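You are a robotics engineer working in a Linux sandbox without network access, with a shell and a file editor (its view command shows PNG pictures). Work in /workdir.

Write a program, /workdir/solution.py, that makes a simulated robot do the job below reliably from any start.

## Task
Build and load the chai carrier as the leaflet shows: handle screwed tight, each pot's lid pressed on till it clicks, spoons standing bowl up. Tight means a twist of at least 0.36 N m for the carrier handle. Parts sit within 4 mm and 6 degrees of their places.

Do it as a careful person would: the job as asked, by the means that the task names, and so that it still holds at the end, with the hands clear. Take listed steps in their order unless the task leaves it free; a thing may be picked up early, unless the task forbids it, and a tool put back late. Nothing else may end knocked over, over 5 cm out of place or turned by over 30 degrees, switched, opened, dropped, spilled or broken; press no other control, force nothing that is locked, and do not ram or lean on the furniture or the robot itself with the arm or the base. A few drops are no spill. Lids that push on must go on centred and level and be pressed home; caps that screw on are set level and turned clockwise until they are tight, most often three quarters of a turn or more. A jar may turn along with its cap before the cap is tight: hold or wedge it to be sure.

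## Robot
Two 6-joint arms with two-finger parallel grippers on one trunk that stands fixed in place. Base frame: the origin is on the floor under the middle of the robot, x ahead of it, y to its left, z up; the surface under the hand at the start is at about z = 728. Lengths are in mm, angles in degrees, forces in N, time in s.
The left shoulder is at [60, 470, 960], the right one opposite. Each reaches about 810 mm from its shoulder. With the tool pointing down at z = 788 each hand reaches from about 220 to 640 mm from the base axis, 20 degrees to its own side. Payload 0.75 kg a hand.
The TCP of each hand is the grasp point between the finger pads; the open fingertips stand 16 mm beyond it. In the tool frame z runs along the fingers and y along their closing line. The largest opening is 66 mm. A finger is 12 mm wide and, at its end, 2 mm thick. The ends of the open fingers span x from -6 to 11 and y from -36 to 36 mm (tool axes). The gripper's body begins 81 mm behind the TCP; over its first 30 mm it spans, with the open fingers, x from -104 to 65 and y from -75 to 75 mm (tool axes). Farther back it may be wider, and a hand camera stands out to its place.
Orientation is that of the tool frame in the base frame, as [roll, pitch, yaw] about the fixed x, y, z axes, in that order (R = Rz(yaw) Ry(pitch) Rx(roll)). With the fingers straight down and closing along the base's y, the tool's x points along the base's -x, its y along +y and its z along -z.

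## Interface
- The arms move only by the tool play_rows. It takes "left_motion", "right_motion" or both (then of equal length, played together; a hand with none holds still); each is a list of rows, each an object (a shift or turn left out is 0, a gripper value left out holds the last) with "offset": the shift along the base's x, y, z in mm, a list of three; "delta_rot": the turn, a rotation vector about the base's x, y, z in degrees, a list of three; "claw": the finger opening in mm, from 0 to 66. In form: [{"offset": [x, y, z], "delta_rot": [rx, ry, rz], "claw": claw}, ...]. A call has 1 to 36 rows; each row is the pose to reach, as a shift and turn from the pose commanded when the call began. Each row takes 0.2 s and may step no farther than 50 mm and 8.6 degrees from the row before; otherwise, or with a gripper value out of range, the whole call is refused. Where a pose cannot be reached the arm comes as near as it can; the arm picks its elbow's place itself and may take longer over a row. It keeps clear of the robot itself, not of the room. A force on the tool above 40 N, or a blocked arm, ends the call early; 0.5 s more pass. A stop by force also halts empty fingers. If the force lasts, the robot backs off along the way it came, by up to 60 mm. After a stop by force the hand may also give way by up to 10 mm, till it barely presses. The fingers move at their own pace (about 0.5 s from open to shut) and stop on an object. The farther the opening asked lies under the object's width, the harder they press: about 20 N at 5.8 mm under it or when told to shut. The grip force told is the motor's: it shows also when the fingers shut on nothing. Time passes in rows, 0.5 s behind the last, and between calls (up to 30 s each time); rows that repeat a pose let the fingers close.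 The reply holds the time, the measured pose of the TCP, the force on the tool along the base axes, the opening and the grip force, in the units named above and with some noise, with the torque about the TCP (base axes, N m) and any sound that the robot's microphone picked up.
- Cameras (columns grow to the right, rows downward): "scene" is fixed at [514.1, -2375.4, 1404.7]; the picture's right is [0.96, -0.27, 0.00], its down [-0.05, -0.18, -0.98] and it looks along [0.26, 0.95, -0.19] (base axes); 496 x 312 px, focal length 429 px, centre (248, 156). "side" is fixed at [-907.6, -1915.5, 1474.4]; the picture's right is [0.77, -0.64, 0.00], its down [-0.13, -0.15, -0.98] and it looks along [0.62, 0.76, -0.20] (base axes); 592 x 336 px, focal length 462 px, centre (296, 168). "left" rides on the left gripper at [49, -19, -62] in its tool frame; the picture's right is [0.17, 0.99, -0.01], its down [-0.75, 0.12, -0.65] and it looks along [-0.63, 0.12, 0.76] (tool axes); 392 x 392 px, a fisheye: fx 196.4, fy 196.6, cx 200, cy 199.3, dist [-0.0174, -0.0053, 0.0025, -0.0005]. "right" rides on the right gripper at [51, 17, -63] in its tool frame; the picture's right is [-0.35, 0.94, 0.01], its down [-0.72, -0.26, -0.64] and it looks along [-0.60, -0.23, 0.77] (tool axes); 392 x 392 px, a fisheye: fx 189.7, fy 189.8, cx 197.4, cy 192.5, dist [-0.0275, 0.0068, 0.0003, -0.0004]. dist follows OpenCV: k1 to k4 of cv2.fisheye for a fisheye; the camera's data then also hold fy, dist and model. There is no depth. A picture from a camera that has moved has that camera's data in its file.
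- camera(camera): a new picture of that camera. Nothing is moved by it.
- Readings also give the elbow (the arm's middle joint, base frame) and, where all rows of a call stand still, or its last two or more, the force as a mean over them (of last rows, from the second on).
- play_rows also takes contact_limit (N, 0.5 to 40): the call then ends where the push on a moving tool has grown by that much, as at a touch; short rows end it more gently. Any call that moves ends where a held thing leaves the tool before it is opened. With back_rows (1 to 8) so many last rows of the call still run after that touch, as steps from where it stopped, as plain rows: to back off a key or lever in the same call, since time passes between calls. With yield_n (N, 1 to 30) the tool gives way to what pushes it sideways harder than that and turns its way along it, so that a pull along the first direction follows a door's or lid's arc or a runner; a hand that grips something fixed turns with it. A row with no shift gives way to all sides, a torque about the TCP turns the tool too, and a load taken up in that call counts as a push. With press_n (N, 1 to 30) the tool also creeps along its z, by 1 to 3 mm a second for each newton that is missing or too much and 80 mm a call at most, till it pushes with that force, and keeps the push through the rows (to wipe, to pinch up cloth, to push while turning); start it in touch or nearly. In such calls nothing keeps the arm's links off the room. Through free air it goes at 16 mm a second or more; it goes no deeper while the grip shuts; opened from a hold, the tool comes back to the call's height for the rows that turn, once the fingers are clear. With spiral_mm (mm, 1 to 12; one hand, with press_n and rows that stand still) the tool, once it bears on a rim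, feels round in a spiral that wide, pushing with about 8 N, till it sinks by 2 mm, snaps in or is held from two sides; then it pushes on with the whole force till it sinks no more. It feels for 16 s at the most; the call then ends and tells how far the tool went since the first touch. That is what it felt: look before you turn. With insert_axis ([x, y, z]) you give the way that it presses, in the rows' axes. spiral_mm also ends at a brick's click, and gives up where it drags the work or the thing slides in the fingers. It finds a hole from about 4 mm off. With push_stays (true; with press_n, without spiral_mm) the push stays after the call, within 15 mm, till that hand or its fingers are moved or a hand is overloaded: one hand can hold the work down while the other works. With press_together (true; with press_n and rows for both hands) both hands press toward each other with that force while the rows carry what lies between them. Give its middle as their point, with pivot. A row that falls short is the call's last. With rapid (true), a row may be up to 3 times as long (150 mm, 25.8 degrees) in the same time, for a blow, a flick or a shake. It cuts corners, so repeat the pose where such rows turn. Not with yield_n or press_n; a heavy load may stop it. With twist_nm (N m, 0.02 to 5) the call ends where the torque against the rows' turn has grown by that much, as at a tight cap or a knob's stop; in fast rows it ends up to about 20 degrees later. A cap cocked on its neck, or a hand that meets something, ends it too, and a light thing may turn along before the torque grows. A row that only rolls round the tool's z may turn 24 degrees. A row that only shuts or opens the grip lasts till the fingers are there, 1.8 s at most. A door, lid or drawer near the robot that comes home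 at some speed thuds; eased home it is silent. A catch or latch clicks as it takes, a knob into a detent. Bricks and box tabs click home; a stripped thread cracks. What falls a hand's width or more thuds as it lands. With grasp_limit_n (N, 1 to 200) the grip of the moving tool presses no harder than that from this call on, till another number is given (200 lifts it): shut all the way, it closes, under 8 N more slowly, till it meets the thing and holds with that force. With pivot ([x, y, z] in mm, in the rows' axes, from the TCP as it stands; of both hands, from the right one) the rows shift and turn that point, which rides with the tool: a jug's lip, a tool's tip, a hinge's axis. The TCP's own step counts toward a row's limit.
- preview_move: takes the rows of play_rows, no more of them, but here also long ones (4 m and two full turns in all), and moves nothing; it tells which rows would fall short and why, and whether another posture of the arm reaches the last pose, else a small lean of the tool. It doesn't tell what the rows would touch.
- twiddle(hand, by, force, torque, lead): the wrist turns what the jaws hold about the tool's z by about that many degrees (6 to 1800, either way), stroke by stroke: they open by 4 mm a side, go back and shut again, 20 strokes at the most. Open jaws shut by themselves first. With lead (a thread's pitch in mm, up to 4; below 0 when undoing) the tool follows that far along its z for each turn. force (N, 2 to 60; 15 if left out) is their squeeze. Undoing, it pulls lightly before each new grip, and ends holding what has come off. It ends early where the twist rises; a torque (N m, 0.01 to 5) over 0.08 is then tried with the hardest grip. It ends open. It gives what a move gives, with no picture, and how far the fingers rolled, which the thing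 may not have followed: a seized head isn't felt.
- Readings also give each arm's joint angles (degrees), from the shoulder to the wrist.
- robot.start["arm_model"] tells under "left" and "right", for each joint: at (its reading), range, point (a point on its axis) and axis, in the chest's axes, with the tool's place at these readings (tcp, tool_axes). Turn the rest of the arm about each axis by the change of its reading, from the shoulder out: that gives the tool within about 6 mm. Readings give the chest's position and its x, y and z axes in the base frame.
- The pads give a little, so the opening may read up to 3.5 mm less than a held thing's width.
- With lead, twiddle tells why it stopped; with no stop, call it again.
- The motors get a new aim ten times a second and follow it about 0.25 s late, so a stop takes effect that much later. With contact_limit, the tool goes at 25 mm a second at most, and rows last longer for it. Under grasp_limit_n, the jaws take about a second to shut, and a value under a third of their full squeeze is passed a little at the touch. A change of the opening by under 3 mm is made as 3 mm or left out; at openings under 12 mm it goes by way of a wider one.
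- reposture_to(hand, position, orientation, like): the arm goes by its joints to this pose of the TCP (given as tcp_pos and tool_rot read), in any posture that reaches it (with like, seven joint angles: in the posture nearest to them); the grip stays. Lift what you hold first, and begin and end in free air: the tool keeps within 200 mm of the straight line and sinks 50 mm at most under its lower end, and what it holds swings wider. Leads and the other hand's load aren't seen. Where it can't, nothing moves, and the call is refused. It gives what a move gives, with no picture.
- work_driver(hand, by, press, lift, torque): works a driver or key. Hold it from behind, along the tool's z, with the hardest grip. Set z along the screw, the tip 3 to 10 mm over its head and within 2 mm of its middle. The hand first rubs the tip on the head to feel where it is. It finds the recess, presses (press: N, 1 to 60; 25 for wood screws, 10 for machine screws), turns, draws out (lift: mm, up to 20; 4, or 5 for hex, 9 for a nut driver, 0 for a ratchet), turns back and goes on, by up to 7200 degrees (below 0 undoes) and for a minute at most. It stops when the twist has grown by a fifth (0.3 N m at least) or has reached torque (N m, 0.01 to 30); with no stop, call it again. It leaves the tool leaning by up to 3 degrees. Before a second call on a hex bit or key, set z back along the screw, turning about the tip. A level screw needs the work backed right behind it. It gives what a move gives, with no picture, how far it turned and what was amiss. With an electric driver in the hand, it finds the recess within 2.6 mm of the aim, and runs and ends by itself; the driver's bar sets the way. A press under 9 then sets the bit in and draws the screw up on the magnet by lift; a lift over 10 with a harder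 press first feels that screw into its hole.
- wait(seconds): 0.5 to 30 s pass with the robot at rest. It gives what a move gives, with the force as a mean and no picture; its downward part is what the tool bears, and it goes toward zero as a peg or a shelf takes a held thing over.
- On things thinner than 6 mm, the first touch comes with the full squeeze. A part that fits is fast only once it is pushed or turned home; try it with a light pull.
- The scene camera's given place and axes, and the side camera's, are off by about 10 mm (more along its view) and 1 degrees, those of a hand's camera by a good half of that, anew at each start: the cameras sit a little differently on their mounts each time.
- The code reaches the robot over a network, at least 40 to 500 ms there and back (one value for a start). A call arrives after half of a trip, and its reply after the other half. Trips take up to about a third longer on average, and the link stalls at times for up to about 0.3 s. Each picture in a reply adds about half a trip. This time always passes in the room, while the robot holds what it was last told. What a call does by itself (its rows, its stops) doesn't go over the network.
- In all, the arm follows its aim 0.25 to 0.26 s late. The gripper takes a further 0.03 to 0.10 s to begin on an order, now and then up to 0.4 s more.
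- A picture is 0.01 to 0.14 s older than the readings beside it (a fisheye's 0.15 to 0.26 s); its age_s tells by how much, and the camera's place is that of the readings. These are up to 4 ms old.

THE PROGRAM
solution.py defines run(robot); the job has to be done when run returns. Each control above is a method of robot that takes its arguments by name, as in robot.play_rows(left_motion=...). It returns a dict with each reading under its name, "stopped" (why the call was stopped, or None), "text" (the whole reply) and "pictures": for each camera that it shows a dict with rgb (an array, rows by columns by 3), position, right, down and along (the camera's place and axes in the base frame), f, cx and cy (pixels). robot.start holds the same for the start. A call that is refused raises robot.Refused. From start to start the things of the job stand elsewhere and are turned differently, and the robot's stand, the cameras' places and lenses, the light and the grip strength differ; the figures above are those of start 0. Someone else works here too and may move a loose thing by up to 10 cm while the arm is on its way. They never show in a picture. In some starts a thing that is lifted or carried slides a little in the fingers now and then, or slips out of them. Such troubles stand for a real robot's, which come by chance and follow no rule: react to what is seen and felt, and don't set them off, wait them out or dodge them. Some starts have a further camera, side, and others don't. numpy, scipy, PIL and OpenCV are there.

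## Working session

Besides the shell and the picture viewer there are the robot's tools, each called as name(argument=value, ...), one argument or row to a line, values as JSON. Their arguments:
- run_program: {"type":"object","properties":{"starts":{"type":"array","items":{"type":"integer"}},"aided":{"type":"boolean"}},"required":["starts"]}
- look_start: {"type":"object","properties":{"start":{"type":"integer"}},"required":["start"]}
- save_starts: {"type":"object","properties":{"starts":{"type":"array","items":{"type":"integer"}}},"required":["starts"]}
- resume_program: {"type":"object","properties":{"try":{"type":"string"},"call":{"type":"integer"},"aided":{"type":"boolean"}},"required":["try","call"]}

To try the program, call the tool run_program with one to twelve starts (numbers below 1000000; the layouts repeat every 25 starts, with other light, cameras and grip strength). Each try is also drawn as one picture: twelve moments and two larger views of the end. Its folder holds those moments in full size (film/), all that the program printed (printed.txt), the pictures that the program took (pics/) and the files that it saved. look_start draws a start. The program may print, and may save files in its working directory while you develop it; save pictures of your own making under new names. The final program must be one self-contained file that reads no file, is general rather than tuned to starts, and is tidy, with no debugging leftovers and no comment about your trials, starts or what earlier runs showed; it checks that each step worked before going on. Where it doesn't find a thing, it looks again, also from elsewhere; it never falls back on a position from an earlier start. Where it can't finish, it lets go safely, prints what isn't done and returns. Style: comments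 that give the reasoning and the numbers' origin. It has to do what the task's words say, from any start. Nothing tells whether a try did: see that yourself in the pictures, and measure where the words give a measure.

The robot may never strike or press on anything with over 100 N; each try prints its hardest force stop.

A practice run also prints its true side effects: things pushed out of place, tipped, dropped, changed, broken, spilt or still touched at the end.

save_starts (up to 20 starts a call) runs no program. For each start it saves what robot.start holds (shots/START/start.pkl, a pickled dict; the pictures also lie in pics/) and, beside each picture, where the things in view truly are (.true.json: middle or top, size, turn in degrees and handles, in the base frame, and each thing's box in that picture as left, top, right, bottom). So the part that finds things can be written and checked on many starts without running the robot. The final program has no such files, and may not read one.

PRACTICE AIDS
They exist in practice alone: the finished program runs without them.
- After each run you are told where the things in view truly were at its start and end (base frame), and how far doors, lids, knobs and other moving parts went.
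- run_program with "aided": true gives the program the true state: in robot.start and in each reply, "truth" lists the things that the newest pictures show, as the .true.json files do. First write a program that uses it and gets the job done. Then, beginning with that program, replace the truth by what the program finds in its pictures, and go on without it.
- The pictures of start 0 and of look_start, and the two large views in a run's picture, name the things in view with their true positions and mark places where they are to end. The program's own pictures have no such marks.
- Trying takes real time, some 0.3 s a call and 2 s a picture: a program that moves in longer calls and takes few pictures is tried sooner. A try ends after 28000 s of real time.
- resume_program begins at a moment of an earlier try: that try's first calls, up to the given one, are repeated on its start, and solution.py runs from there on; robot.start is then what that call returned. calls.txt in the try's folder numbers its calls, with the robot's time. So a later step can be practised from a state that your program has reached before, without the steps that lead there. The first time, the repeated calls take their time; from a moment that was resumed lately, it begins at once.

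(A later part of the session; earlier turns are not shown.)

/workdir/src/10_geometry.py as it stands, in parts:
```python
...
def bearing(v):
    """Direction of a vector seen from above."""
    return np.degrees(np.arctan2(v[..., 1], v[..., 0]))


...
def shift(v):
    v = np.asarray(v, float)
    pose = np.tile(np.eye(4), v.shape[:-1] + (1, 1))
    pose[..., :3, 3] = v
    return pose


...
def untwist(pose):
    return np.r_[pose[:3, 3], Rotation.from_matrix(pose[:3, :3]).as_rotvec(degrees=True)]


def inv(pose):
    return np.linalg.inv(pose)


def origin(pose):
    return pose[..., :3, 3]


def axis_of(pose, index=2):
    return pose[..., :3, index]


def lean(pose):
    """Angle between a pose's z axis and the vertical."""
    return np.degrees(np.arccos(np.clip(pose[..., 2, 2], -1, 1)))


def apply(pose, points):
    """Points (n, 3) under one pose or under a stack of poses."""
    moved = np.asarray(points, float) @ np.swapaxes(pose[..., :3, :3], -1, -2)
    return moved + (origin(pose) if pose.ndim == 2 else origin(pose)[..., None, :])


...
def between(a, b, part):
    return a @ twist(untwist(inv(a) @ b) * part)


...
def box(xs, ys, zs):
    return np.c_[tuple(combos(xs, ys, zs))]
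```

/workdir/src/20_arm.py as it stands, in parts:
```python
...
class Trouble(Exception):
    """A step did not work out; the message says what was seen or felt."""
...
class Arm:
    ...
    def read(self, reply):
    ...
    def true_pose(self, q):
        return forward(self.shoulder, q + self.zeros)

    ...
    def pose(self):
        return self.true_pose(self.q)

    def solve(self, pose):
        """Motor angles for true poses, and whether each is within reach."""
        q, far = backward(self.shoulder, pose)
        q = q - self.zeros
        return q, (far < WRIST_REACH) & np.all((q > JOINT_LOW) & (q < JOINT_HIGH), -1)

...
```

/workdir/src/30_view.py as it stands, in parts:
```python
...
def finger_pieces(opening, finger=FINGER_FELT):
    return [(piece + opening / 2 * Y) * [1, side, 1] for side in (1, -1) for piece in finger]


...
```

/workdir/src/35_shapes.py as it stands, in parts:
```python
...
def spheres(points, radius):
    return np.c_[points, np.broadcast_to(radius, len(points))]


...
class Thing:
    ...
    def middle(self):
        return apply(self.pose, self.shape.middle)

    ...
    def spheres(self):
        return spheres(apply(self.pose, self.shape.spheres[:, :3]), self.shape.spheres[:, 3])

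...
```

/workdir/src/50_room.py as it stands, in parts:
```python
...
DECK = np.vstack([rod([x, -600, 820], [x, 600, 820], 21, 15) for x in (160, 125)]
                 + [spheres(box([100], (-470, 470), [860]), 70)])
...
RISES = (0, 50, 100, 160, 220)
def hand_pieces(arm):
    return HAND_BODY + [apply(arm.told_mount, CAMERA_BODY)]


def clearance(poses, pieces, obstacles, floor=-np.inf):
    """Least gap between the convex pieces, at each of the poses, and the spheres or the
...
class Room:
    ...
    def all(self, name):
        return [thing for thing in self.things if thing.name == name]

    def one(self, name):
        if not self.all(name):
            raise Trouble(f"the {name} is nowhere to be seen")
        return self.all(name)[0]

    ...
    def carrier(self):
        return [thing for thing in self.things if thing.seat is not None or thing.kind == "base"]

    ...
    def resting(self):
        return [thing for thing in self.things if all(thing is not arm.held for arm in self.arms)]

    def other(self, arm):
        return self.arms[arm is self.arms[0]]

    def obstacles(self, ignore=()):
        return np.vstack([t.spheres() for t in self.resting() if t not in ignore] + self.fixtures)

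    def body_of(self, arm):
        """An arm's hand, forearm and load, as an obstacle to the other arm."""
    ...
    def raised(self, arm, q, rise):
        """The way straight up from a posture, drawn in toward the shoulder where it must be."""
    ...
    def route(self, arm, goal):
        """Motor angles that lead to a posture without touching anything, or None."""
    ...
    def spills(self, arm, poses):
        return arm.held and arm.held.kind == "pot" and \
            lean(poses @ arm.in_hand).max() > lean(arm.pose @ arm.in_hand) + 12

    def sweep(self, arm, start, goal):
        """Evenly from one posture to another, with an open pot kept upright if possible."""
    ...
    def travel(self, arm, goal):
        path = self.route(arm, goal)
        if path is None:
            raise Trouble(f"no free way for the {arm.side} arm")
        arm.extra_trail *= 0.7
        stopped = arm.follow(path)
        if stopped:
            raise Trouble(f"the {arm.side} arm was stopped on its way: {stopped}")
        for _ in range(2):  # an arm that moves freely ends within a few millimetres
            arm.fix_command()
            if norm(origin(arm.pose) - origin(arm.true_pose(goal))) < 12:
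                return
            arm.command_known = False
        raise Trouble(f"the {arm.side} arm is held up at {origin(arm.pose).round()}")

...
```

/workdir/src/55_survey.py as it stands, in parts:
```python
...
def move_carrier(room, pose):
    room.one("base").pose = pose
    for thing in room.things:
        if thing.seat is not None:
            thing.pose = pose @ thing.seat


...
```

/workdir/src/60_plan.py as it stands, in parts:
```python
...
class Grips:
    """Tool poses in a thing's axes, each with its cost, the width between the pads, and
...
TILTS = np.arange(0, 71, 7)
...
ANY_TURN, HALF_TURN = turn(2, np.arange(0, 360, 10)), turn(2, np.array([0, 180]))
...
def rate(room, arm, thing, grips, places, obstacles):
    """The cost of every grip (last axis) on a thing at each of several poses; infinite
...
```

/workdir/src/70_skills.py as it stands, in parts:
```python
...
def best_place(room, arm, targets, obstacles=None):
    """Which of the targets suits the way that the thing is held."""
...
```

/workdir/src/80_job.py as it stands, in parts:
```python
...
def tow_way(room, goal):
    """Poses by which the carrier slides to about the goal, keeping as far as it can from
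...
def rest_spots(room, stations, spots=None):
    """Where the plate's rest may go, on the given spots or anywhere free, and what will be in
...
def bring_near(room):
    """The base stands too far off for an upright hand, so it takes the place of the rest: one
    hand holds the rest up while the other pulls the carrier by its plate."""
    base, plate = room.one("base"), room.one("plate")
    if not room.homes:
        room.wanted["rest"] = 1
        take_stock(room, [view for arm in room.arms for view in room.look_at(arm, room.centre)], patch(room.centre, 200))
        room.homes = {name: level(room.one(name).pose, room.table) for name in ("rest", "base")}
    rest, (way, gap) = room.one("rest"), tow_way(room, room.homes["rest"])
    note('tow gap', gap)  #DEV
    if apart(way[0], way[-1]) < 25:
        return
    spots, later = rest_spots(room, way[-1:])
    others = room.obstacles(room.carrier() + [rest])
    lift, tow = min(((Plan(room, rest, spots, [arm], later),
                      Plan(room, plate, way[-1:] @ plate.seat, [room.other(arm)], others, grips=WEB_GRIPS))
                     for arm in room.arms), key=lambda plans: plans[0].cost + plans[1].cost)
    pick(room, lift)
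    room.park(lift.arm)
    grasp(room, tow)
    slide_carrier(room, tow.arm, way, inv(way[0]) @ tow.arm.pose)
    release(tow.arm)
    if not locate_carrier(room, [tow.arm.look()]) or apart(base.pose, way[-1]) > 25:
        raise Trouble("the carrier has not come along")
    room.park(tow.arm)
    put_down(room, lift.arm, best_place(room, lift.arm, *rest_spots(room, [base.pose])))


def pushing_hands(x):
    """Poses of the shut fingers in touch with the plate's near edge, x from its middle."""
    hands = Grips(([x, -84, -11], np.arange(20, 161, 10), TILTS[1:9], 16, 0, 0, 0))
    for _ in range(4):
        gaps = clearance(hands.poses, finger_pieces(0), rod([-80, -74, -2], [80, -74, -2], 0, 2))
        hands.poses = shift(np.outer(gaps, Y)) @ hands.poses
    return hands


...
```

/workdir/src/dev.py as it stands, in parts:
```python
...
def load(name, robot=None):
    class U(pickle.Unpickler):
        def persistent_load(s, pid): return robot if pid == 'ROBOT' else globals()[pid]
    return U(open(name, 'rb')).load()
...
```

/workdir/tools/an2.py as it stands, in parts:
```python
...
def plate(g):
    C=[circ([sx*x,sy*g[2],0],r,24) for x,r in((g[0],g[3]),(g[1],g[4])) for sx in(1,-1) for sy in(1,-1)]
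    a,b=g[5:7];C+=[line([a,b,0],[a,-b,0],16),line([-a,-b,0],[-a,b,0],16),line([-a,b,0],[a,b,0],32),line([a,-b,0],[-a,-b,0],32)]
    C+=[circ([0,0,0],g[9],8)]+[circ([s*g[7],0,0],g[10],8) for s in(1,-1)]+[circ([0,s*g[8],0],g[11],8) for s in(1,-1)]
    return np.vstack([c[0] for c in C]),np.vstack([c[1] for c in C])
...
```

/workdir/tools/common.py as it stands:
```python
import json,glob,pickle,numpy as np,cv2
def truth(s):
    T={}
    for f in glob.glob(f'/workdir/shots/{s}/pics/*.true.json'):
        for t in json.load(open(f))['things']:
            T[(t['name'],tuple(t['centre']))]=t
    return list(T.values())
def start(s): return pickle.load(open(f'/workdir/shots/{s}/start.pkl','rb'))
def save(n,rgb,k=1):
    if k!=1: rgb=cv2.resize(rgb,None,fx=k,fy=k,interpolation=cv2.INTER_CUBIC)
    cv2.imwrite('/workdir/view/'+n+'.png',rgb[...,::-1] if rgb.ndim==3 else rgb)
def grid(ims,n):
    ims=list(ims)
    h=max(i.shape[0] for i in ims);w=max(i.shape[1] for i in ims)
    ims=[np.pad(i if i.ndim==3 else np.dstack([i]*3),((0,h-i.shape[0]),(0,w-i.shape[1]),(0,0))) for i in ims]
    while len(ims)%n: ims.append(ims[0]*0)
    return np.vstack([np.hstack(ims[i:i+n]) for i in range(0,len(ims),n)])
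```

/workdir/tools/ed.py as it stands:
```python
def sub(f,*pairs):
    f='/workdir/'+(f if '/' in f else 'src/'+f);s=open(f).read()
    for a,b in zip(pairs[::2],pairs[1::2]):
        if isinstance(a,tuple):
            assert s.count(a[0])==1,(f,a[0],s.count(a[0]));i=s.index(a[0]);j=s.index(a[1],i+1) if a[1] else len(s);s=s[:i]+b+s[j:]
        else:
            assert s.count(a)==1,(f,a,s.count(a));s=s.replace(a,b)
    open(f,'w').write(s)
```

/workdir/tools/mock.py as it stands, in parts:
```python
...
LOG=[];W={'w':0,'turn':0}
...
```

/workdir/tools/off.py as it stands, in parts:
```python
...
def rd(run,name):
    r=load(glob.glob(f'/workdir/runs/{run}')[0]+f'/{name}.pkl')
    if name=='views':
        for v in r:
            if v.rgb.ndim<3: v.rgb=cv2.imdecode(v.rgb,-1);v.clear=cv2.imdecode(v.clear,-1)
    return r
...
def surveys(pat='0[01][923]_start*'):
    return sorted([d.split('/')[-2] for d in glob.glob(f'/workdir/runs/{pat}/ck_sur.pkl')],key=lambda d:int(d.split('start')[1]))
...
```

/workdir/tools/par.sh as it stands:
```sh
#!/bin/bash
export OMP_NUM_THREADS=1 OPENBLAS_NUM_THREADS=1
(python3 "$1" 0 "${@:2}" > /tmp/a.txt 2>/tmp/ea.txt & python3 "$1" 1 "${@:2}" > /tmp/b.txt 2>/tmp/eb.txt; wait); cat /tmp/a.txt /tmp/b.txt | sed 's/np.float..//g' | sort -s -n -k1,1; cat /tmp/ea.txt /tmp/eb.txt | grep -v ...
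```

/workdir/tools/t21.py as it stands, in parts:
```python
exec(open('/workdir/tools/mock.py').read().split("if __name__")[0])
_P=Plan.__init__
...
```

```bash
cd /workdir/tools && cat ../src/35_shapes.py && cat > x.py <<'EOF'
__name__='x';exec(open('mock.py').read())
for n in (0,):
    room=load(f'/tmp/fail{n}.pkl');base,plate=room.one('base'),room.one('plate');home=room.homes['base']
    hands=pushing_hands(-20);P=plate.pose@hands.poses;arm=room.arms[1]
    ok=arm.solve(P)[1]
    for t in room.carrier()+['deck']:
        s=DECK if t=='deck' else t.spheres()
        f=clearance(P,finger_pieces(0),s);b=clearance(P,hand_pieces(arm),s);b2=clearance(P@shift(-48*Z),hand_pieces(arm),s)
        print(getattr(t,'name',t),(f>.5).sum(),(b>4.5).sum(),(b2>4.5).sum())
    print(len(P),ok.sum())
EOF
python3 x.py
```

```text
# --------------------------------------------------------------------------------------
# The parts. All sizes were measured in close pictures of the hand cameras.
# --------------------------------------------------------------------------------------
def spheres(points, radius):
    return np.c_[points, np.broadcast_to(radius, len(points))]


def rod(a, b, radius, spacing):
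    return spheres(np.linspace(a, b, int(norm(np.subtract(b, a)) / spacing) + 2), radius)


@functools.lru_cache(maxsize=200)
def hull_faces(corners):
    return np.unique(ConvexHull(np.reshape(corners, (-1, 3))).equations.round(4), axis=0)


def faces_of(piece):
    return hull_faces(tuple(piece.ravel().tolist()))


def lathe(*sections):
    """Cones on the z axis from (bottom, top, radius) or (bottom, top, radius, top radius)."""
    return [(s[0] * Z, s[1] * Z, s[2], s[-1]) for s in sections]


class Shape:
    """A solid of cones, boxes and ovals in its own axes, with z = 0 at its foot. It gives
    its outline for the cameras, convex pieces for when it is carried, and spheres for when
    it is in the way."""

    def __init__(self, cones=(), boxes=(), ovals=(), lines=(), spacing=4.0, see_through=False):
        self.cones, self.ovals, self.spacing, self.see_through = cones, ovals, spacing, see_through
        self.pieces, lines, balls = [], list(lines), []
        ends = [(*point, radius) for a, b, ra, rb in cones for point, radius in ((a, ra), (b, rb))]
        for a, b, ra, rb in cones:
            rims = [(frame(point, b - a, Y), radius) for point, radius in ((a, ra), (b, rb))]
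            self.pieces.append(np.vstack([placed(at, ring(0, r, 14))[:, :3] for at, r in rims]))
            for at, r in rims:
                balls += [spheres(placed(at, ring(0, k * r, int(k * r * 0.7) + 3))[:, :3], 0.3) for k in (1, 0.6)]
                if not see_through and ends.count((*origin(at), r)) == 1:  # not a smooth joint
                    lines.append(placed(at, ring(0, r, int(5 * r / spacing) + 6)))
            part = np.linspace(0, 1, int(norm(b - a) / 8) + 3)[1:-1]
            balls.append(spheres(a + np.outer(part, b - a), np.minimum(
                ra + part * (rb - ra), np.minimum(part, 1 - part) * norm(b - a))))
        for xs, ys, zs in boxes:
            corners = box(xs, ys, zs)
            self.pieces.append(corners)
            lines += [edge(a, b, int(norm(b - a) / spacing / 2) + 1)
                      for i, a in enumerate(corners) for b in corners[:i] if np.sum(a != b) == 1]
            balls.append(spheres(box(*[np.linspace(hi, lo, int((hi - lo) / spacing / 2.7) + 1)
                                       for lo, hi in (xs, ys, zs)]), 0.3))
        for centre, radii in ovals:
            self.pieces.append(centre + radii * unit(box(*[(-1, 0, 1)] * 3)))
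            balls.append(spheres(self.pieces[-1], 0.5))
        self.lines, self.spheres = np.vstack(lines), np.vstack(balls)
        self.faces = [faces_of(piece) for piece in self.pieces]
        self.corners = np.vstack(self.pieces)
        self.middle = (self.corners.min(0) + self.corners.max(0)) / 2
        self.size = norm(self.corners - self.middle).max()

    def outline(self, eye):
        """The edges and contours that can be seen from a point."""
        lines = [self.lines]
        for a, b, ra, rb in self.cones:
            at = frame(a, b - a, eye - a)
            away, _, height = apply(inv(at), eye)
            facing = (ra + (rb - ra) * height / norm(b - a)) / away
            if abs(facing) < 0.95:
                for out in heading(np.degrees(np.arccos(facing)) * np.array([1, -1])) @ at[:3, :3].T:
                    lines.append(edge(a + ra * out, b + rb * out, int(norm(b - a) / self.spacing) + 2))
        for centre, radii in self.ovals:
            circle = placed(frame(0 * Z, (eye - centre) / radii, X + Y + Z), ring(0, 1, 30))
            lines.append(np.c_[centre + circle[:, :3] * radii, unit(circle[:, 3:6] * radii), circle[:, 6]])
        lines = np.vstack(lines)
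        return lines[~self.hides(lines[:, :3] + 0.3 * unit(eye - lines[:, :3]), eye, -0.1)]

    def hides(self, points, eye, margin):
        """Which of the points lie behind this solid, grown by a margin."""
        hidden = np.zeros(len(points), bool)
        for faces in [] if self.see_through else self.faces:
            near = points @ faces[:, :3].T + faces[:, 3] - margin
            fall = near - (faces[:, :3] @ eye + faces[:, 3] - margin) + 1e-9
            enters = np.where(fall > 0, near / fall, 0).max(1).clip(0)
            hidden |= enters < np.where(fall < 0, near / fall, 1).min(1).clip(max=1)
        return hidden


# The ring plate and the base have x along their length; the plate has z = 0 on its top.
BIG_HOLES = box((-128, -50, 50, 128), (40, -40), [0])
PIN_HOLES = box((-89, 89), [0], [0])
SPOON_HOLES = box([0], (58, -58), [0])
HOLE_RADIUS = 25.7
PLATE_OUTLINE = np.vstack([ring(c, HOLE_RADIUS, 28) for c in BIG_HOLES]
                          + [ring(c, 3.9, 8) for c in (*PIN_HOLES, 0 * Z)]
                          + [ring(c, 3.4, 8) for c in SPOON_HOLES] + [rectangle(162.2, 74.2, 0)])
# Heights above the table: the plate's top on its wooden rest, and the parts of the carrier.
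PLATE_REST, TRAY_FLOOR, PLATE_SEAT, PIN_TOP, STUD_TOP = 19.0, 4.0, 41.0, 48.0, 56.0
LEANING = turn(0, -20)  # a leaflet
BAR_HEIGHT = 132.5  # the axis of the handle's wooden bar above its socket's mouth


class Perforated(Shape):
    """The ring plate: thin, and things show through its holes."""

    def outline(self, eye):
        return PLATE_OUTLINE

    def hides(self, points, eye, margin):
        crossing = points + (eye - points) * (points[:, 2:] / (points[:, 2:] - eye[2] + 1e-9))
        return ((points[:, 2] * eye[2] < -np.abs(eye[2])) & np.all(np.abs(crossing) < [163, 75, 1], 1)
                & (cdist(crossing, BIG_HOLES).min(1) > HOLE_RADIUS - margin))


SHAPES = {
    "plate": Perforated(boxes=[((-162, 162), (-74, 74), (-3, 0))]),
    "base": Shape(lathe((TRAY_FLOOR, STUD_TOP - 0.5, 3.8))
                  + [(at + a, at + b, ra, rb) for at in PIN_HOLES
                     for a, b, ra, rb in lathe((TRAY_FLOOR, 38, 7), (38, PIN_TOP, 3))]
                  + [(at + TRAY_FLOOR * Z, at + 19 * Z, 8.5, 8.5) for at in SPOON_HOLES],
                  boxes=[((-165, 165), (-77, 77), (0, 10))]),
    "sleeve": Shape(lathe((0, 34, 11)), lines=[ring(34 * Z, 4.6, 10)], spacing=3),
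    "handle": Shape(lathe((0, 20, 12.3), (20, 26, 12.2, 4.5), (26, BAR_HEIGHT - 8, 4.5))
                    + [(x0 * X + BAR_HEIGHT * Z, x1 * X + BAR_HEIGHT * Z, r0, r1)
                       for x0, x1, r0, r1 in ((-40, -14, 7, 9.3), (-14, 14, 9.3, 9.3), (14, 40, 9.3, 7))]),
    "glass": Shape(lathe((0, 85, 21, 28.5)), spacing=9, see_through=True,
                   lines=[ring(85 * Z, 27.7, 44, RIDGE), ring(7 * Z, 20, 16, RIDGE), ring(1 * Z, 20, 20, RIDGE)]),
    "pot": Shape(lathe((0, 70, 24.9)), lines=[ring(70 * Z, 22.9, 30)]),
    "lid": Shape(lathe((0, 11, 28), (11, 22, 6), (22, 27, 8))),
    "spoon": Shape(lathe((0, 86, 2.7)), ovals=[(102 * Z, np.array([12, 3.5, 18]))],
                   lines=[ring(0, 2.7, 40)]),  # its tip is small, but counts much
    # Not parts of the carrier: the plate's rest, and the block that the spoons stand in.
    "rest": Shape(boxes=[((-95, -83), (-69, 69), (0, 16)), ((83, 95), (-69, 69), (0, 16)),
                         ((-84, 84), (-6, 6), (0, 6))]),
    "block": Shape(boxes=[((-40, 40), (-22, 22), (6, 36)), ((-100, 40), (-30, 30), (0, 6))], spacing=3),
    # Only in the way: the tiffin's bowls, and the leaflets, which lean back over their feet.
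    "bowl": Shape(lathe((0, 52, 50)), spacing=6),
    "leaflet": Shape(boxes=[((-206, 206), (0, 3), (0, 300))], spacing=9,
                     lines=[placed(inv(LEANING), edge([x, 0, 1], [x, 150, 1], 16)) for x in (-207, 207)]),
}
BLOCK_HOLES = box((-22, 22), [0], [6])


class Thing:
    """A part with its pose on the table; while an arm holds it, that arm knows the pose."""

    def __init__(self, name, pose):
        self.name, self.kind = name, name.split()[-1]
        self.shape, self.pose = SHAPES[self.kind], pose
        self.seat = None  # once it is fitted: its pose in the axes of the base

    @property
    def middle(self):
        return apply(self.pose, self.shape.middle)

    @property
    def stands_in_hole(self):
        return self.kind == "spoon" and lean(self.pose) < 20

    def spheres(self):
        return spheres(apply(self.pose, self.shape.spheres[:, :3]), self.shape.spheres[:, 3])

    def takes_up(self, point, margin):
        """Whether it stands on that spot of the table."""
        local = apply(inv(self.pose), np.r_[point[:2], self.middle[2]])
        if self.kind == "base":
            local[2] = TRAY_FLOOR
        return any(np.all(faces[:, :3] @ local + faces[:, 3] < margin) for faces in self.shape.faces)

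    def hides(self, points, eye):
        """Which points it hides from the eye."""
        rays = unit(points - eye)
        if norm(np.cross(rays, self.middle - eye)).min() > self.shape.size:
            return np.zeros(len(points), bool)
        return self.shape.hides(apply(inv(self.pose), points), apply(inv(self.pose), eye), 1.0)


plate 121 239 240
base 240 240 240
glass 230 224 240
glass 240 240 240
glass 240 240 240
glass 182 240 240
glass 240 240 240
glass 240 214 240
green lid 240 234 237
white lid 240 240 240
green pot 240 237 239
white pot 240 240 240
handle 240 196 217
sleeve 240 240 240
spoon 195 153 240
spoon 240 240 240
deck 111 0 88
240 190
```

```bash
cd /workdir/tools && cat > x.py <<'EOF'
__name__='x';exec(open('mock.py').read())
for n in (0,2):
    room=load(f'/tmp/fail{n}.pkl');base,plate=room.one('base'),room.one('plate');home=room.homes['base']
    for dx in range(6):
        o=[]
        for px in (-25,-12,0,12,25):
            hands=pushing_hands(px)
            o+=[round(min(rate(room,arm,plate,hands,plate.pose[None],room.obstacles([plate]))[0].min() for arm in room.arms),1)]
        print(origin(base.pose),*o)
        move_carrier(room,shift(8*X)@base.pose)
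for d in surveys():
    r=rd(d,'room');print(d.split('start')[1],*[np.r_[origin(r.one(k).pose)[:2],bearing(axis_of(r.one(k).pose,0))].round() for k in('plate','base')],round(r.table),end=' | ')
EOF
python3 x.py
```

```text
[336.51  16.73 726.27] inf inf inf inf inf
[344.51  16.73 726.27] inf inf 1.5 inf inf
[352.51  16.73 726.27] inf inf 1.2 inf inf
[360.51  16.73 726.27] inf inf 1.2 1.0 inf
[368.51  16.73 726.27] inf inf 0.9 1.0 inf
[376.51  16.73 726.27] inf inf 0.8 0.9 1.2
[348.5  125.27 728.74] inf inf inf inf inf
[356.5  125.27 728.74] inf inf 1.5 1.5 1.3
[364.5  125.27 728.74] inf 1.6 0.9 1.2 1.3
[372.5  125.27 728.74] inf 1.3 0.9 1.2 0.9
[380.5  125.27 728.74] 1.4 1.2 0.8 0.8 0.7
[388.5  125.27 728.74] 1.0 0.8 0.6 0.5 0.7
0 [337.   5. -87.] [ 552.   24. -101.] 726 | 1 [376. -46. -89.] [563. -45. -84.] 728 | 2 [345. 141. -78.] [547. 135. -90.] 729 | 3 [366.  29. -92.] [549.  61. -95.] 733 | 4 [371. -21. -86.] [547.   8. -84.] 732 | 5 [449. 144. -93.] [623. 113. -91.] 729 | 6 [351. -29. -87.] [535.  26. -90.] 734 | 7 [308. -80. -98.] [ 483. -115.  -99.] 719 | 8 [362. -69. -86.] [544. -46. -90.] 729 | 9 [356.   3. -82.] [547. -28. -93.] 722 | 10 [348.  85. -77.] [536. 102. -79.] 733 | 11 [380.  38. -95.] [558.  22. -92.] 725 | 12 [356.  -5. -81.] [551.  10. -80.] 719 | 13 [409.  40. -87.] [609.  37. -88.] 731 | 14 [376. -47. -70.] [568.  -0. -63.] 721 | 15 [340.  -2. -81.] [514.  16. -82.] 719 | 16 [337.  98. -85.] [552. 136. -86.] 720 | 17 [375.  23. -88.] [560.  44. -93.] 731 | 18 [ 392. -104.  -84.] [599. -66. -85.] 724 | 19 [365. 120. -93.] [566. 103. -95.] 725 | 20 [ 397. -141.  -94.] [ 585. -105.  -92.] 715 | 21 [ 399.  -22. -116.] [ 593.  -50. -100.] 715 | 22 [420. -85. -86.] [599. -68. -89.] 716 | 23 [ 380. -108.  -92.] [ 561. -113.  -87.] 719 | 24 [369. -39.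 -88.] [569. -23. -92.] 720 | 
```

```bash
cd /workdir/tools && cat > e.py <<'EOF'
from ed import sub
sub('80_job.py',
'''    rest, (way, gap) = room.one("rest"), tow_way(room, room.homes["rest"])
''','''    near, far = room.homes["rest"], room.homes["base"]
    # Nearer than x = 372, a hand would not fit between the carrier and the robot's deck.
    goal = between(near, far, max(372 - origin(near)[0], 0) / (origin(far) - origin(near))[0])
    rest, (way, gap) = room.one("rest"), tow_way(room, goal)
''',
('def pushing_hands(x):','    for _ in range(4):'),
'''def pushing_hands(best):
    """Poses of the shut fingers in touch with the plate's near edge: at the best spot along
    it, or else at those where the load leaves most room."""
    hands = Grips(*[([x, -84, -11], np.arange(20, 161, 10), TILTS[1:9], 16, 0, 0, abs(x - best) / 15)
                    for x in (best, 0, -85, 85)])
''')
EOF
python3 e.py; cat > x.py <<'EOF'
__name__='x';exec(open('mock.py').read())
room=load(f'/tmp/fail3.pkl');base,plate=room.one('base'),room.one('plate');arm=room.arms[1]
spots,later=rest_spots(room,[base.pose])
t=best_place(room,arm,spots,later);print(origin(t),bearing(axis_of(t,0)))
g=shift(20*Z)@t@inv(arm.in_hand);q,ok=arm.solve(g);print(q,ok,arm.q,origin(g),180-lean(g))
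pieces=[apply(arm.in_hand, piece) for piece in arm.held.shape.pieces]
for n,p in (('f',finger_pieces(arm.width)),('h',hand_pieces(arm)),('t',pieces)):
    print(n,clearance(np.array([g,arm.pose]),p,room.obstacles(),room.floor),clearance(np.array([g,arm.pose]),p,room.body_of(room.other(arm))))
room.route(arm,q);print(LOG)
EOF
python3 x.py
```

```text
[ 582.4  -187.03  732.66] 177.85534760458947
[ 35.57  49.7   67.64  -1.42  62.33 125.51] True [ 11.92 -15.41 116.48  -1.21  68.48  -2.44] [ 494.26 -162.21  771.66] 0.0
f [19.36 30.  ] [30. 30.]
h [30. 30.] [30. 30.]
t [ 7.85 30.  ] [30. 30.]
[('tight route', 0.6)]
```

```bash
cd /workdir/tools && cat >> x.py <<'EOF'
P=finger_pieces(arm.width)+hand_pieces(arm)+pieces
for rise in RISES:
    up=[q]+room.raised(arm,q,rise);path=np.array(room.sweep(arm,arm.q,up[-1])+up[::-1]);poses=arm.true_pose(path)
    print(rise,len(up),origin(arm.true_pose(up[-1])),clearance(poses,P,room.obstacles(),room.floor).round())
    print([(t.name,round(c)) for t in room.resting() for c in [clearance(poses,P,t.spheres()).min()] if c<25],clearance(poses,P,np.vstack(room.fixtures)).min())
print([(t.name,t.middle[:2].round()) for t in room.things])
EOF
python3 x.py
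```

```text
[ 582.4  -187.03  732.66] 177.85534760458947
[ 35.57  49.7   67.64  -1.42  62.33 125.51] True [ 11.92 -15.41 116.48  -1.21  68.48  -2.44] [ 494.26 -162.21  771.66] 0.0
f [19.36 30.  ] [30. 30.]
h [30. 30.] [30. 30.]
t [ 7.85 30.  ] [30. 30.]
[('tight route', 0.6)]
0 1 [ 494.26 -162.21  771.66] [ 30.  30.  30.  30.  30.  30.  30.  30.  30.  30.  30.  30.  30.  28.  11.  -6. -10.  -3.   8.   8.]
[('leaflet', 0), ('glass', -10), ('white lid', 12), ('green pot', 19)] 30.0
50 4 [ 494.26 -162.21  821.66] [30. 30. 30. 30. 30. 30. 30. 30. 30. 30. 30. 30. 30. 30. 30. 25. 13.  3.  0.  0. -0.  2.  8.]
[('leaflet', 0), ('glass', 3), ('white lid', 12), ('green pot', 19)] 30.0
100 7 [ 494.26 -162.21  871.66] [30. 30. 30. 30. 30. 30. 30. 30. 30. 30. 30. 30. 30. 30. 30. 30. 28. 18. 11. 11. 10.  3.  0. -0.  2.  8.]
[('leaflet', 0), ('glass', 5), ('white lid', 12), ('green pot', 19)] 30.0
160 10 [ 494.26 -162.21  931.66] [30. 30. 30. 30. 30. 30. 30. 30. 30. 30. 30. 30. 30. 30. 30. 30. 30. 30. 28. 28. 22. 20. 11. 11.  3.  3. -2.  2.  8.]
[('leaflet', -2), ('glass', 5), ('white lid', 12), ('green pot', 19)] 30.0
220 13 [ 494.26 -162.21  991.66] [30. 30. 30. 30. 30. 30. 30. 30. 30. 30. 30. 30. 30. 30. 30. 30. 30. 30. 30. 30. 30. 30. 28. 26. 20. 13. 11.  3.  3. -4.  2.  8.]
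[('leaflet', -4), ('glass', 5), ('white lid', 12), ('green pot', 19)] 30.0
[('plate', array([366.,  33.])), ('bowl', array([ 412., -443.])), ('bowl', array([ 522., -389.])), ('leaflet', array([730.,  73.])), ('leaflet', array([ 688., -597.])), ('base', array([366.,  33.])), ('glass', array([567., 382.])), ('glass', array([345., 364.])), ('glass', array([485., 311.])), ('glass', array([321., 269.])), ('glass', array([690., 359.])), ('glass', array([ 531., -257.])), ('block', array([ 294., -233.])), ('green lid', array([ 407., -312.])), ('white lid', array([ 642., -295.])), ('green pot', array([ 422., -197.])), ('white pot', array([416., 381.])), ('handle', array([ 273., -210.])), ('sleeve', array([366.,  33.])), ('spoon', array([ 310., -283.])), ('spoon', array([ 295., -240.])), ('rest', array([ 364., -318.]))]
```

```bash
cd /workdir/tools && cat > e.py <<'EOF'
from ed import sub
sub('35_shapes.py',
'''BLOCK_HOLES = box''','''SHAPES["leaflet"].spheres[:, 3] = 12  # its place is found only roughly
BLOCK_HOLES = box''')
sub('50_room.py',
'''        if path is None:
            raise Trouble(f"no free way''','''        if path is None:
            self.failed.append(arm.true_pose(goal))
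            raise Trouble(f"no free way''')
EOF
python3 e.py; cd ..; time tools/par.sh tools/mock.py
```

```text
0 cpu32 sim923 pol42/42>:5.8 gap25 pushl1.6 pushl1.0 pushl1.0 
1 cpu34 sim953 pol35/35>:5.5 pol7/7>:5.6 gap6 pushr2.0 pushr1.2 pushr1.3 
2 cpu4 sim143 slr28/28>:4.9 gap9 FAIL the carrier within reach: the rest cannot be placed as it is held @best_place
3 cpu33 sim896 slr14/14>:5.2 pol42/42>:5.1 gap26 pushl1.6 pushl1.0 
4 cpu34 sim908 pol28/28>:5.0 gap19 pushr1.1 pushl1.1 
5 cpu25 sim867 slr14/14>:5.3 rer28/28:4.2 rer35/35:4.5 gap20 pushl1.1 pushl1.1 
6 cpu33 sim931 pol35/35>:5.4 pol35/35>:5.2 gap19 pushr1.5 pushr0.9 
7 cpu2 sim79 rel0/0:inf gap14 FAIL the carrier within reach: no hand can get at the rest @pick>grasp>grasp
8 cpu2 sim124 gap30 FAIL the carrier within reach: the rest cannot be placed as it is held @best_place
9 cpu32 sim796 har1/91:7.0 pol35/35>:5.9 rel0/0:inf gap20 FAIL the carrier and the plate's rest back in their places: no hand can get at the rest @move_rest>pick>grasp>grasp
10 cpu6 sim181 slr14/14>:4.6 har27/63:4.1 plr0/0:inf gap19 FAIL the handle screwed on tight: no hand can get at the plate @grasp>grasp
11 cpu29 sim875 gap29 pushl1.1 pushl0.9 pushl0.8 
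12 cpu4 sim136 slr0/0>:4.7 gap24 FAIL the carrier within reach: the rest cannot be placed as it is held @best_place
13 cpu4 sim143 slr0/0>:5.2 gap24 FAIL the carrier within reach: the rest cannot be placed as it is held @best_place
14 cpu38 sim951 har37/56:5.1 pol7/7>:4.5 pol0/0>:4.7 gap17 pushr1.1 pushr1.2 pushr1.2 
15 cpu33 sim901 pol21/21>:5.4 gap15 pushr2.4 pushr1.0 
16 cpu34 sim906 slr7/7>:4.1 har14/76:5.5 gap19 pushl1.4 pushl1.2 pushl1.1 
17 cpu23 sim628 slr42/42:4.1 har14/77:5.1 pol35/35>:7.6 gap12 FAIL the white pot in its hole: no free way for the right arm @hover>travel
18 cpu32 sim926 pol0/0>:3.8 gap6 pushr1.5 pushr1.1 pushr1.0 
19 cpu33 sim904 slr7/7>:4.0 har13/77:4.1 gap21 pushl1.5 pushl1.1 pushl1.2 
20 cpu29 sim867 pol28/28>:4.9 gap22 pushr8.2 pushlinf FAIL the carrier and the plate's rest back in their places: no hand can get at the carrier's edge @push_toward
21 cpu9 sim404 har5/91:6.3 gll0/0:inf gap18 FAIL glass 1 in its hole: no hand can get at the glass @fetch>pick>grasp>grasp
22 cpu2 sim125 gap30 FAIL the carrier within reach: the rest cannot be placed as it is held @best_place
23 cpu2 sim76 rel0/0:inf gap13 FAIL the carrier within reach: no hand can get at the rest @pick>grasp>grasp
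24 cpu30 sim898 har11/84:4.2 gap24 pushr1.1 pushl1.1 pushr1.1 
real	4m40.960s
user	8m55.655s
sys	0m3.392s
```

```bash
cd /workdir/tools && cat > top.py <<'EOF'
__name__='x';exec(open('/workdir/tools/mock.py').read())
def top(room,extra=(),k=.55):
    im=np.full((int(700*k),int(1200*k),3),255,np.uint8);P=lambda p:np.int32(np.c_[(550-p[:,1])*k,(850-p[:,0])*k])
    g=box(range(150,850,10),range(-650,550,10),[0]);
    for u in P(g[((g[:,:2]@room.ground[:,:2].T+room.ground[:,2])<0).all(1)]): cv2.circle(im,tuple(u),0,(150,200,150))
    for t in list(room.things)+list(extra):
        for pc in t.shape.pieces: cv2.polylines(im,[cv2.convexHull(P(apply(t.pose,pc)))],True,(255,0,0) if t.kind=='rest' else (0,0,255) if t.kind=='glass' else (0,0,0))
    return im
if len(sys.argv)>1:
    ims=[]
    for n in sys.argv[1].split(','):
        room=load(f'/tmp/fail{n}.pkl');im=top(room);cv2.putText(im,n,(5,20),0,.7,(0,0,0),2);ims.append(im)
    save('a',grid(ims,2))
EOF
python3 top.py 7,23,9,20,10,17; python3 - <<'EOF'
exec(open('off.py').read())
print([(t['name'],t['centre'],t.get('size'),t['yaw']) for t in truth(7) if not any(k in t['name'] for k in ('glass','spoon','lid','pot'))])
EOF
```

```text
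[('carrier base', [487.0, -118.0, 748.0], [330.0, 154.0, 56.0], 81.0), ('spacer sleeve', [605.0, -402.0, 737.0], [22.0, 22.0, 34.0], 57.0), ('ring plate', [312.0, -82.0, 737.0], [324.0, 148.0, 3.0], -98.0), ('carrier handle', [272.0, -380.0, 735.0], [80.0, 26.0, 142.0], -12.0)]
```

View /workdir/view/a.png

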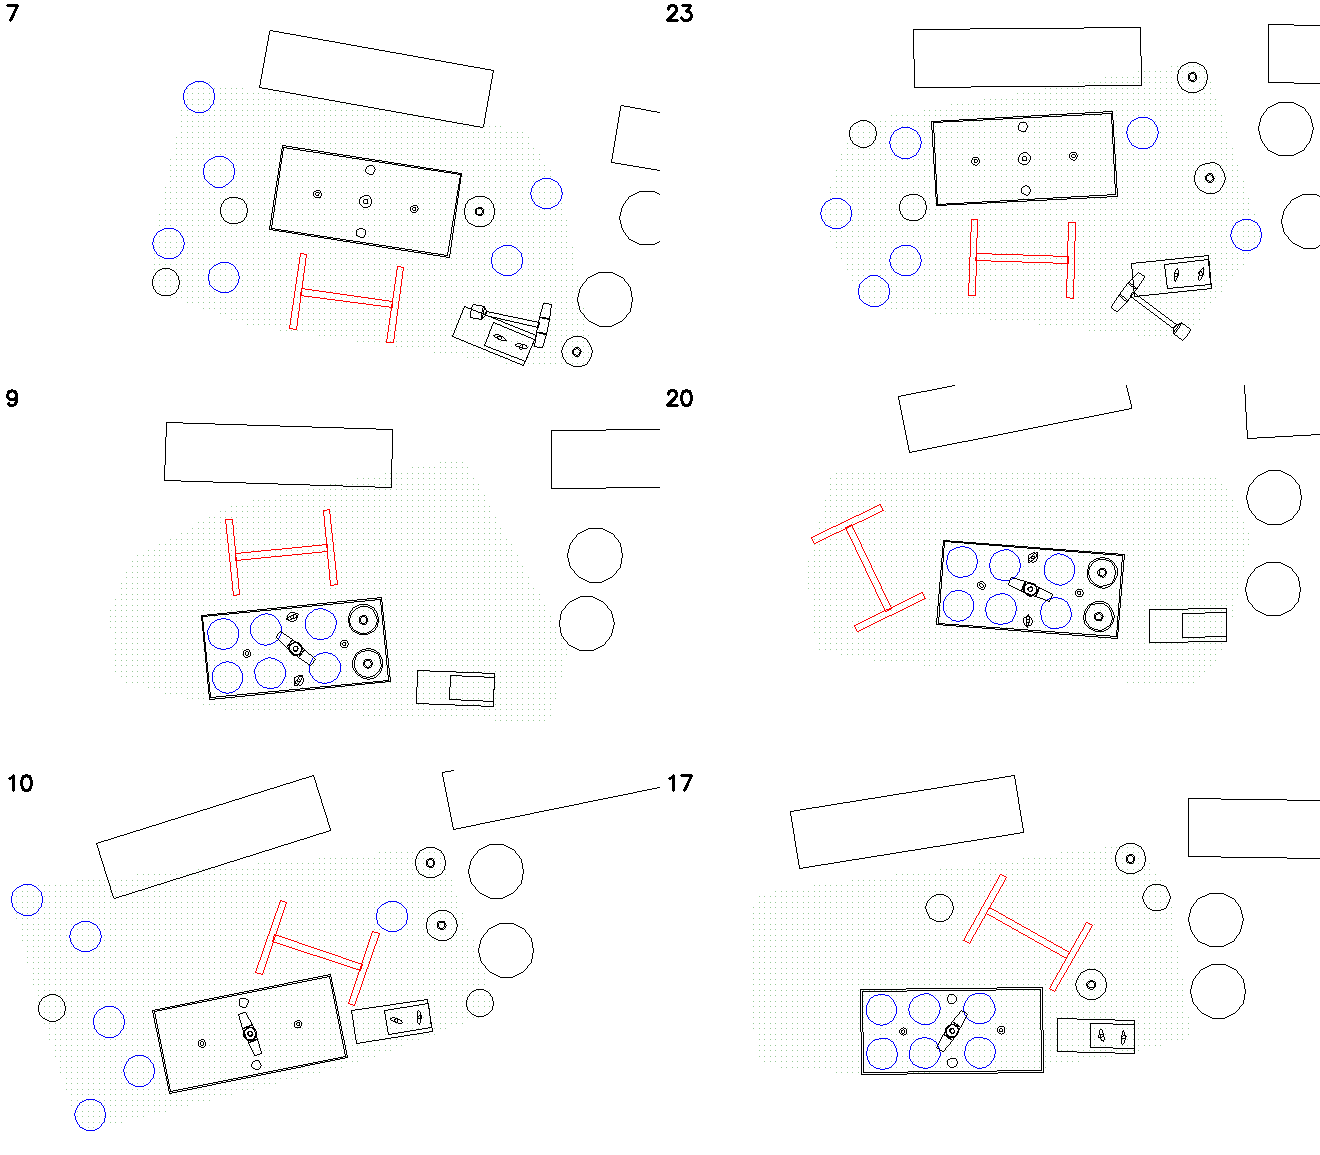

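```bash
cd /workdir && for d in runs/03[5-8]_*; do echo $d $(grep -B8 ' towed' $d/printed.txt | grep 'PLAN plate' | cut -d' ' -f4-14 | tail -1) $(grep ' towed' $d/printed.txt | cut -c1-60) $(grep -A3 ' towed' $d/printed.txt | grep carrier | head -1| cut -d' ' -f3-); done; cd tools; cat > x.py <<'EOF'
__name__='x';exec(open('mock.py').read())
for n in (20,):
    room=load(f'/tmp/fail{n}.pkl');base,plate=room.one('base'),room.one('plate');home=room.homes['base']
    print(origin(base.pose),untwist(inv(base.pose)@home))
    hands=pushing_hands(0);arm=room.arms[1]
    for P in (plate.pose,plate.pose@shift(80*Y)):
      print([np.isfinite(rate(room,a,plate,hands,P[None],room.obstacles([plate] if P is plate.pose else room.carrier()))).sum() for a in room.arms])
    P=plate.pose@hands.poses[:240]
    for t in room.carrier()+['deck']:
        s=DECK if t=='deck' else t.spheres()
        f=clearance(P,finger_pieces(0),s);b=clearance(P,hand_pieces(arm),s);b2=clearance(P@shift(-48*Z),hand_pieces(arm),s)
        print(getattr(t,'name',t),(f>.5).sum(),(b>4.5).sum(),(b2>4.5).sum(),end='; ')
room=load('/tmp/fail17.pkl');arm=room.arms[1];base=room.one('base');seats=shift([128,40,4])@ANY_TURN
t=best_place(room,arm,base.pose@seats);g=shift(51*Z)@t@inv(arm.in_hand);q,ok=arm.solve(g);print(q,ok,arm.q,180-lean(g))
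P=finger_pieces(arm.width)+hand_pieces(arm)+[apply(arm.in_hand, piece) for piece in arm.held.shape.pieces]
for rise in RISES:
    up=[q]+room.raised(arm,q,rise);u0=[arm.q]+room.raised(arm,arm.q,rise);path=np.array(u0+room.sweep(arm,u0[-1],up[-1])+up[::-1]);poses=arm.true_pose(path)
    print(rise,len(up),room.spills(arm,poses),clearance(poses,P,room.obstacles(),room.floor).round())
    print([(t.name,round(c)) for t in room.resting() for c in [clearance(poses,P,t.spheres()).min()] if c<25],clearance(poses,P,np.vstack(room.fixtures)).min())
EOF
python3 x.py
```

```text
runs/035_start1
runs/036_start1
runs/037_start0
runs/037_start2 left True 0.38 7.0 7.0 [ 0. -38.2 [307/96] towed [ 0.2 0.1 -0.6 -0.1 -0.1 -2. ] [([349.0, 144 0.88 252 [-1.7 0.6 0.8 0.1 0.1 1.4]
runs/037_start3
runs/038_start0 right True 0.51 14.0 14.0 [127. 0. [160/51] towed [-1.6 -4.1 -3.5 0.6 -0.2 1.5] [([360.0, 14. 0.85 273 [-1. 8.3 0.8 -0.1 0.1 -3.9]
runs/038_start3 left True 0.45 7.0 7.0 [-126.2 0. [167/55] towed [-0.3 4.4 -3.5 -0.8 -0.5 -1.4] [([382.0, 28. 0.89 254 [-0.2 1.1 1.2 -0. -0.1 0.6]
runs/038_start4 left True 0.47 7.0 7.0 [-126.2 0. [174/56] towed [-0.5 4.7 -1.9 -0.3 -0.6 -1.4] [([385.0, -19 0.84 291 [ 2.4 3. 0.3 -0.2 -0.1 0.3]
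runs/038_start5 left True 0.96 21.0 21.0 [ 0. -39.8 [181/55] towed [-2.7 0.1 -1. 0.1 -0.2 -0.1] [([454.0, 166 [724/118] towed [ 4.1 -2.9 -2.5 0.3 0.4 -1. ] [([626.0, 13 0.98 252 [-0.6 0.2 0.8 -0.3 0.2 0.2]
runs/038_start6 left True 0.59 0.0 0.0 [-125.5 0. [153/51] towed [ 1.4 3.9 -1.2 -0.5 -0.3 -1.1] [([364.0, -21 0.82 240 [ 0.6 1. 0.6 0. -0.1 -0.5]
runs/038_start9 right True 0.38 7.0 7.0 [126.2 0. [157/51] towed [ 0.5 -5.4 -2.5 0.3 -0.3 1.3] [([370.0, 8.0 0.93 258 [ 0.6 1.5 1.9 -0.1 0. -0.6]
[ 478.56 -123.43  715.41] [-26.26 105.17   0.     0.     0.     2.9 ]
[np.int64(0), np.int64(22)]
[np.int64(0), np.int64(328)]
plate 98 238 240; base 240 240 240; glass 240 240 240; glass 240 226 238; glass 240 240 240; glass 240 240 240; glass 218 240 240; glass 218 238 240; green lid 240 240 240; white lid 240 230 239; green pot 240 240 240; white pot 240 230 240; handle 240 215 231; spoon 240 240 240; spoon 201 180 240; sleeve 240 240 240; deck 240 240 240; [  25.03   51.58   70.39   60.18   89.94 -126.33] True [ 46.98  62.    49.68 -68.1   18.68  74.87] 63.0
0 1 True [ 26.  30.  21.  13.   5.  -4. -13. -14. -14. -23. -29. -34. -44. -49. -53. -56. -57. -57. -55. -52. -48. -42. -34. -25. -20. -21. -20. -17.  -2.  14.  14.]
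[('plate', -21), ('base', -21), ('glass', 23), ('block', 16), ('white lid', -10), ('spoon', 24), ('rest', -19)] 30.0
50 4 True [ 26.  26.  28.  30.  30.  30.  30.  30.  30.  27.  18.  14.  11.   5.  -1.  -4.  -7.  -3.  -3.  -1.   3.  -1. -11. -16.  -6.   5.  18.  26.  25.  24.  24.  24.  24.  14.]
[('plate', -16), ('base', 0), ('glass', 24), ('white lid', 17), ('rest', -7)] 30.0
100 6 True [26. 26. 28. 30. 30. 30. 30. 30. 30. 30. 30. 30. 30. 30. 30. 30. 30. 30. 30. 30. 30. 19. 21. 27. 30. 28. 24. 30. 30. 30. 30. 30. 30. 30. 24. 24. 14.]
[('plate', 14), ('base', 23), ('glass', 24)] 30.0
160 9 True [26. 26. 30. 30. 30. 30. 30. 30. 30. 30. 30. 30. 30. 30. 30. 30. 30. 30. 30. 30. 30. 30. 30. 30. 30. 30. 30. 30. 30. 30. 30. 30. 30. 30. 30. 30. 30. 24. 24. 14.]
[('plate', 14), ('base', 23), ('glass', 24)] 30.0
220 12 True [26. 27. 30. 30. 30. 30. 30. 30. 30. 30. 30. 30. 30. 30. 30. 30. 30. 30. 30. 30. 30. 30. 30. 30. 30. 30. 30. 30. 30. 30. 30. 30. 30. 30. 30. 30. 30. 30. 30. 30. 30. 30. 24. 24. 14.]
[('plate', 14), ('base', 23), ('glass', 24)] 30.0
```

```bash
cd /workdir/tools; cat > x.py <<'EOF'
__name__='x';exec(open('mock.py').read())
room=load(f'/tmp/fail20.pkl');base,plate=room.one('base'),room.one('plate');home=room.homes['base']
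hands=pushing_hands(0);arm=room.arms[1]
P=plate.pose@shift(80*Y)@hands.poses[:240];q,ok=arm.solve(P);print(ok.sum(),q.min(0),q.max(0),origin(P).min(0),origin(P).max(0))
c=rate(room,arm,plate,hands,(plate.pose@shift(80*Y))[None],room.obstacles(room.carrier()))[0]
print(np.isfinite(c[:240]).reshape(15,8,2).sum(2).T)
c=rate(room,arm,plate,hands,(plate.pose)[None],room.obstacles([plate]))[0]
print(np.isfinite(c[:240]).reshape(15,8,2).sum(2).T)
print([(t.name,t.middle.round()) for t in room.things if t not in room.carrier()],[f[:,:3].mean(0) for f in room.fixtures])
EOF
python3 x.py
```

```text
105 [  19.76   48.96   11.49  -20.68   51.41 -173.91] [ 45.35  86.94  78.11  69.41 136.82 177.05] [ 479.56 -137.5   752.29] [ 487.74 -110.03  761.6 ]
[[2 2 2 2 2 2 2 2 2 2 1 1 1 1 2]
 [2 2 2 2 2 2 2 1 0 0 0 0 0 0 0]
 [2 2 2 2 2 2 0 0 0 0 0 0 0 0 0]
 [2 2 2 2 2 0 0 0 0 0 0 0 0 0 0]
 [2 2 2 2 0 0 0 0 0 0 0 0 0 0 0]
 [2 2 2 2 0 0 0 0 0 0 0 0 0 0 0]
 [1 2 2 0 0 0 0 0 0 0 0 0 0 0 0]
 [1 1 1 0 0 0 0 0 0 0 0 0 0 0 0]]
[[0 0 0 0 0 0 0 0 0 0 0 0 0 0 0]
 [0 0 0 0 0 0 0 0 0 0 0 0 0 0 0]
 [0 0 0 0 0 0 0 0 0 0 0 0 0 0 0]
 [0 0 0 0 0 0 0 0 0 0 0 0 0 0 0]
 [0 0 0 0 0 0 0 0 0 0 0 0 0 0 0]
 [0 0 0 0 0 0 0 0 0 0 0 0 0 0 0]
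 [0 0 0 0 0 0 0 0 0 0 0 0 0 0 0]
 [0 0 0 0 0 0 0 0 0 0 0 0 0 0 0]]
[('bowl', array([ 479., -565.,  741.])), ('bowl', array([ 645., -567.,  741.])), ('leaflet', array([819., -95., 856.])), ('leaflet', array([ 817., -721.,  856.])), ('block', array([ 413., -410.,  733.])), ('rest', array([517., 170., 723.]))] [array([ 478.95, -695.18,  831.41]), array([ 644.95, -697.18,  831.41]), array([141.99,  -0.  , 820.48])]
```

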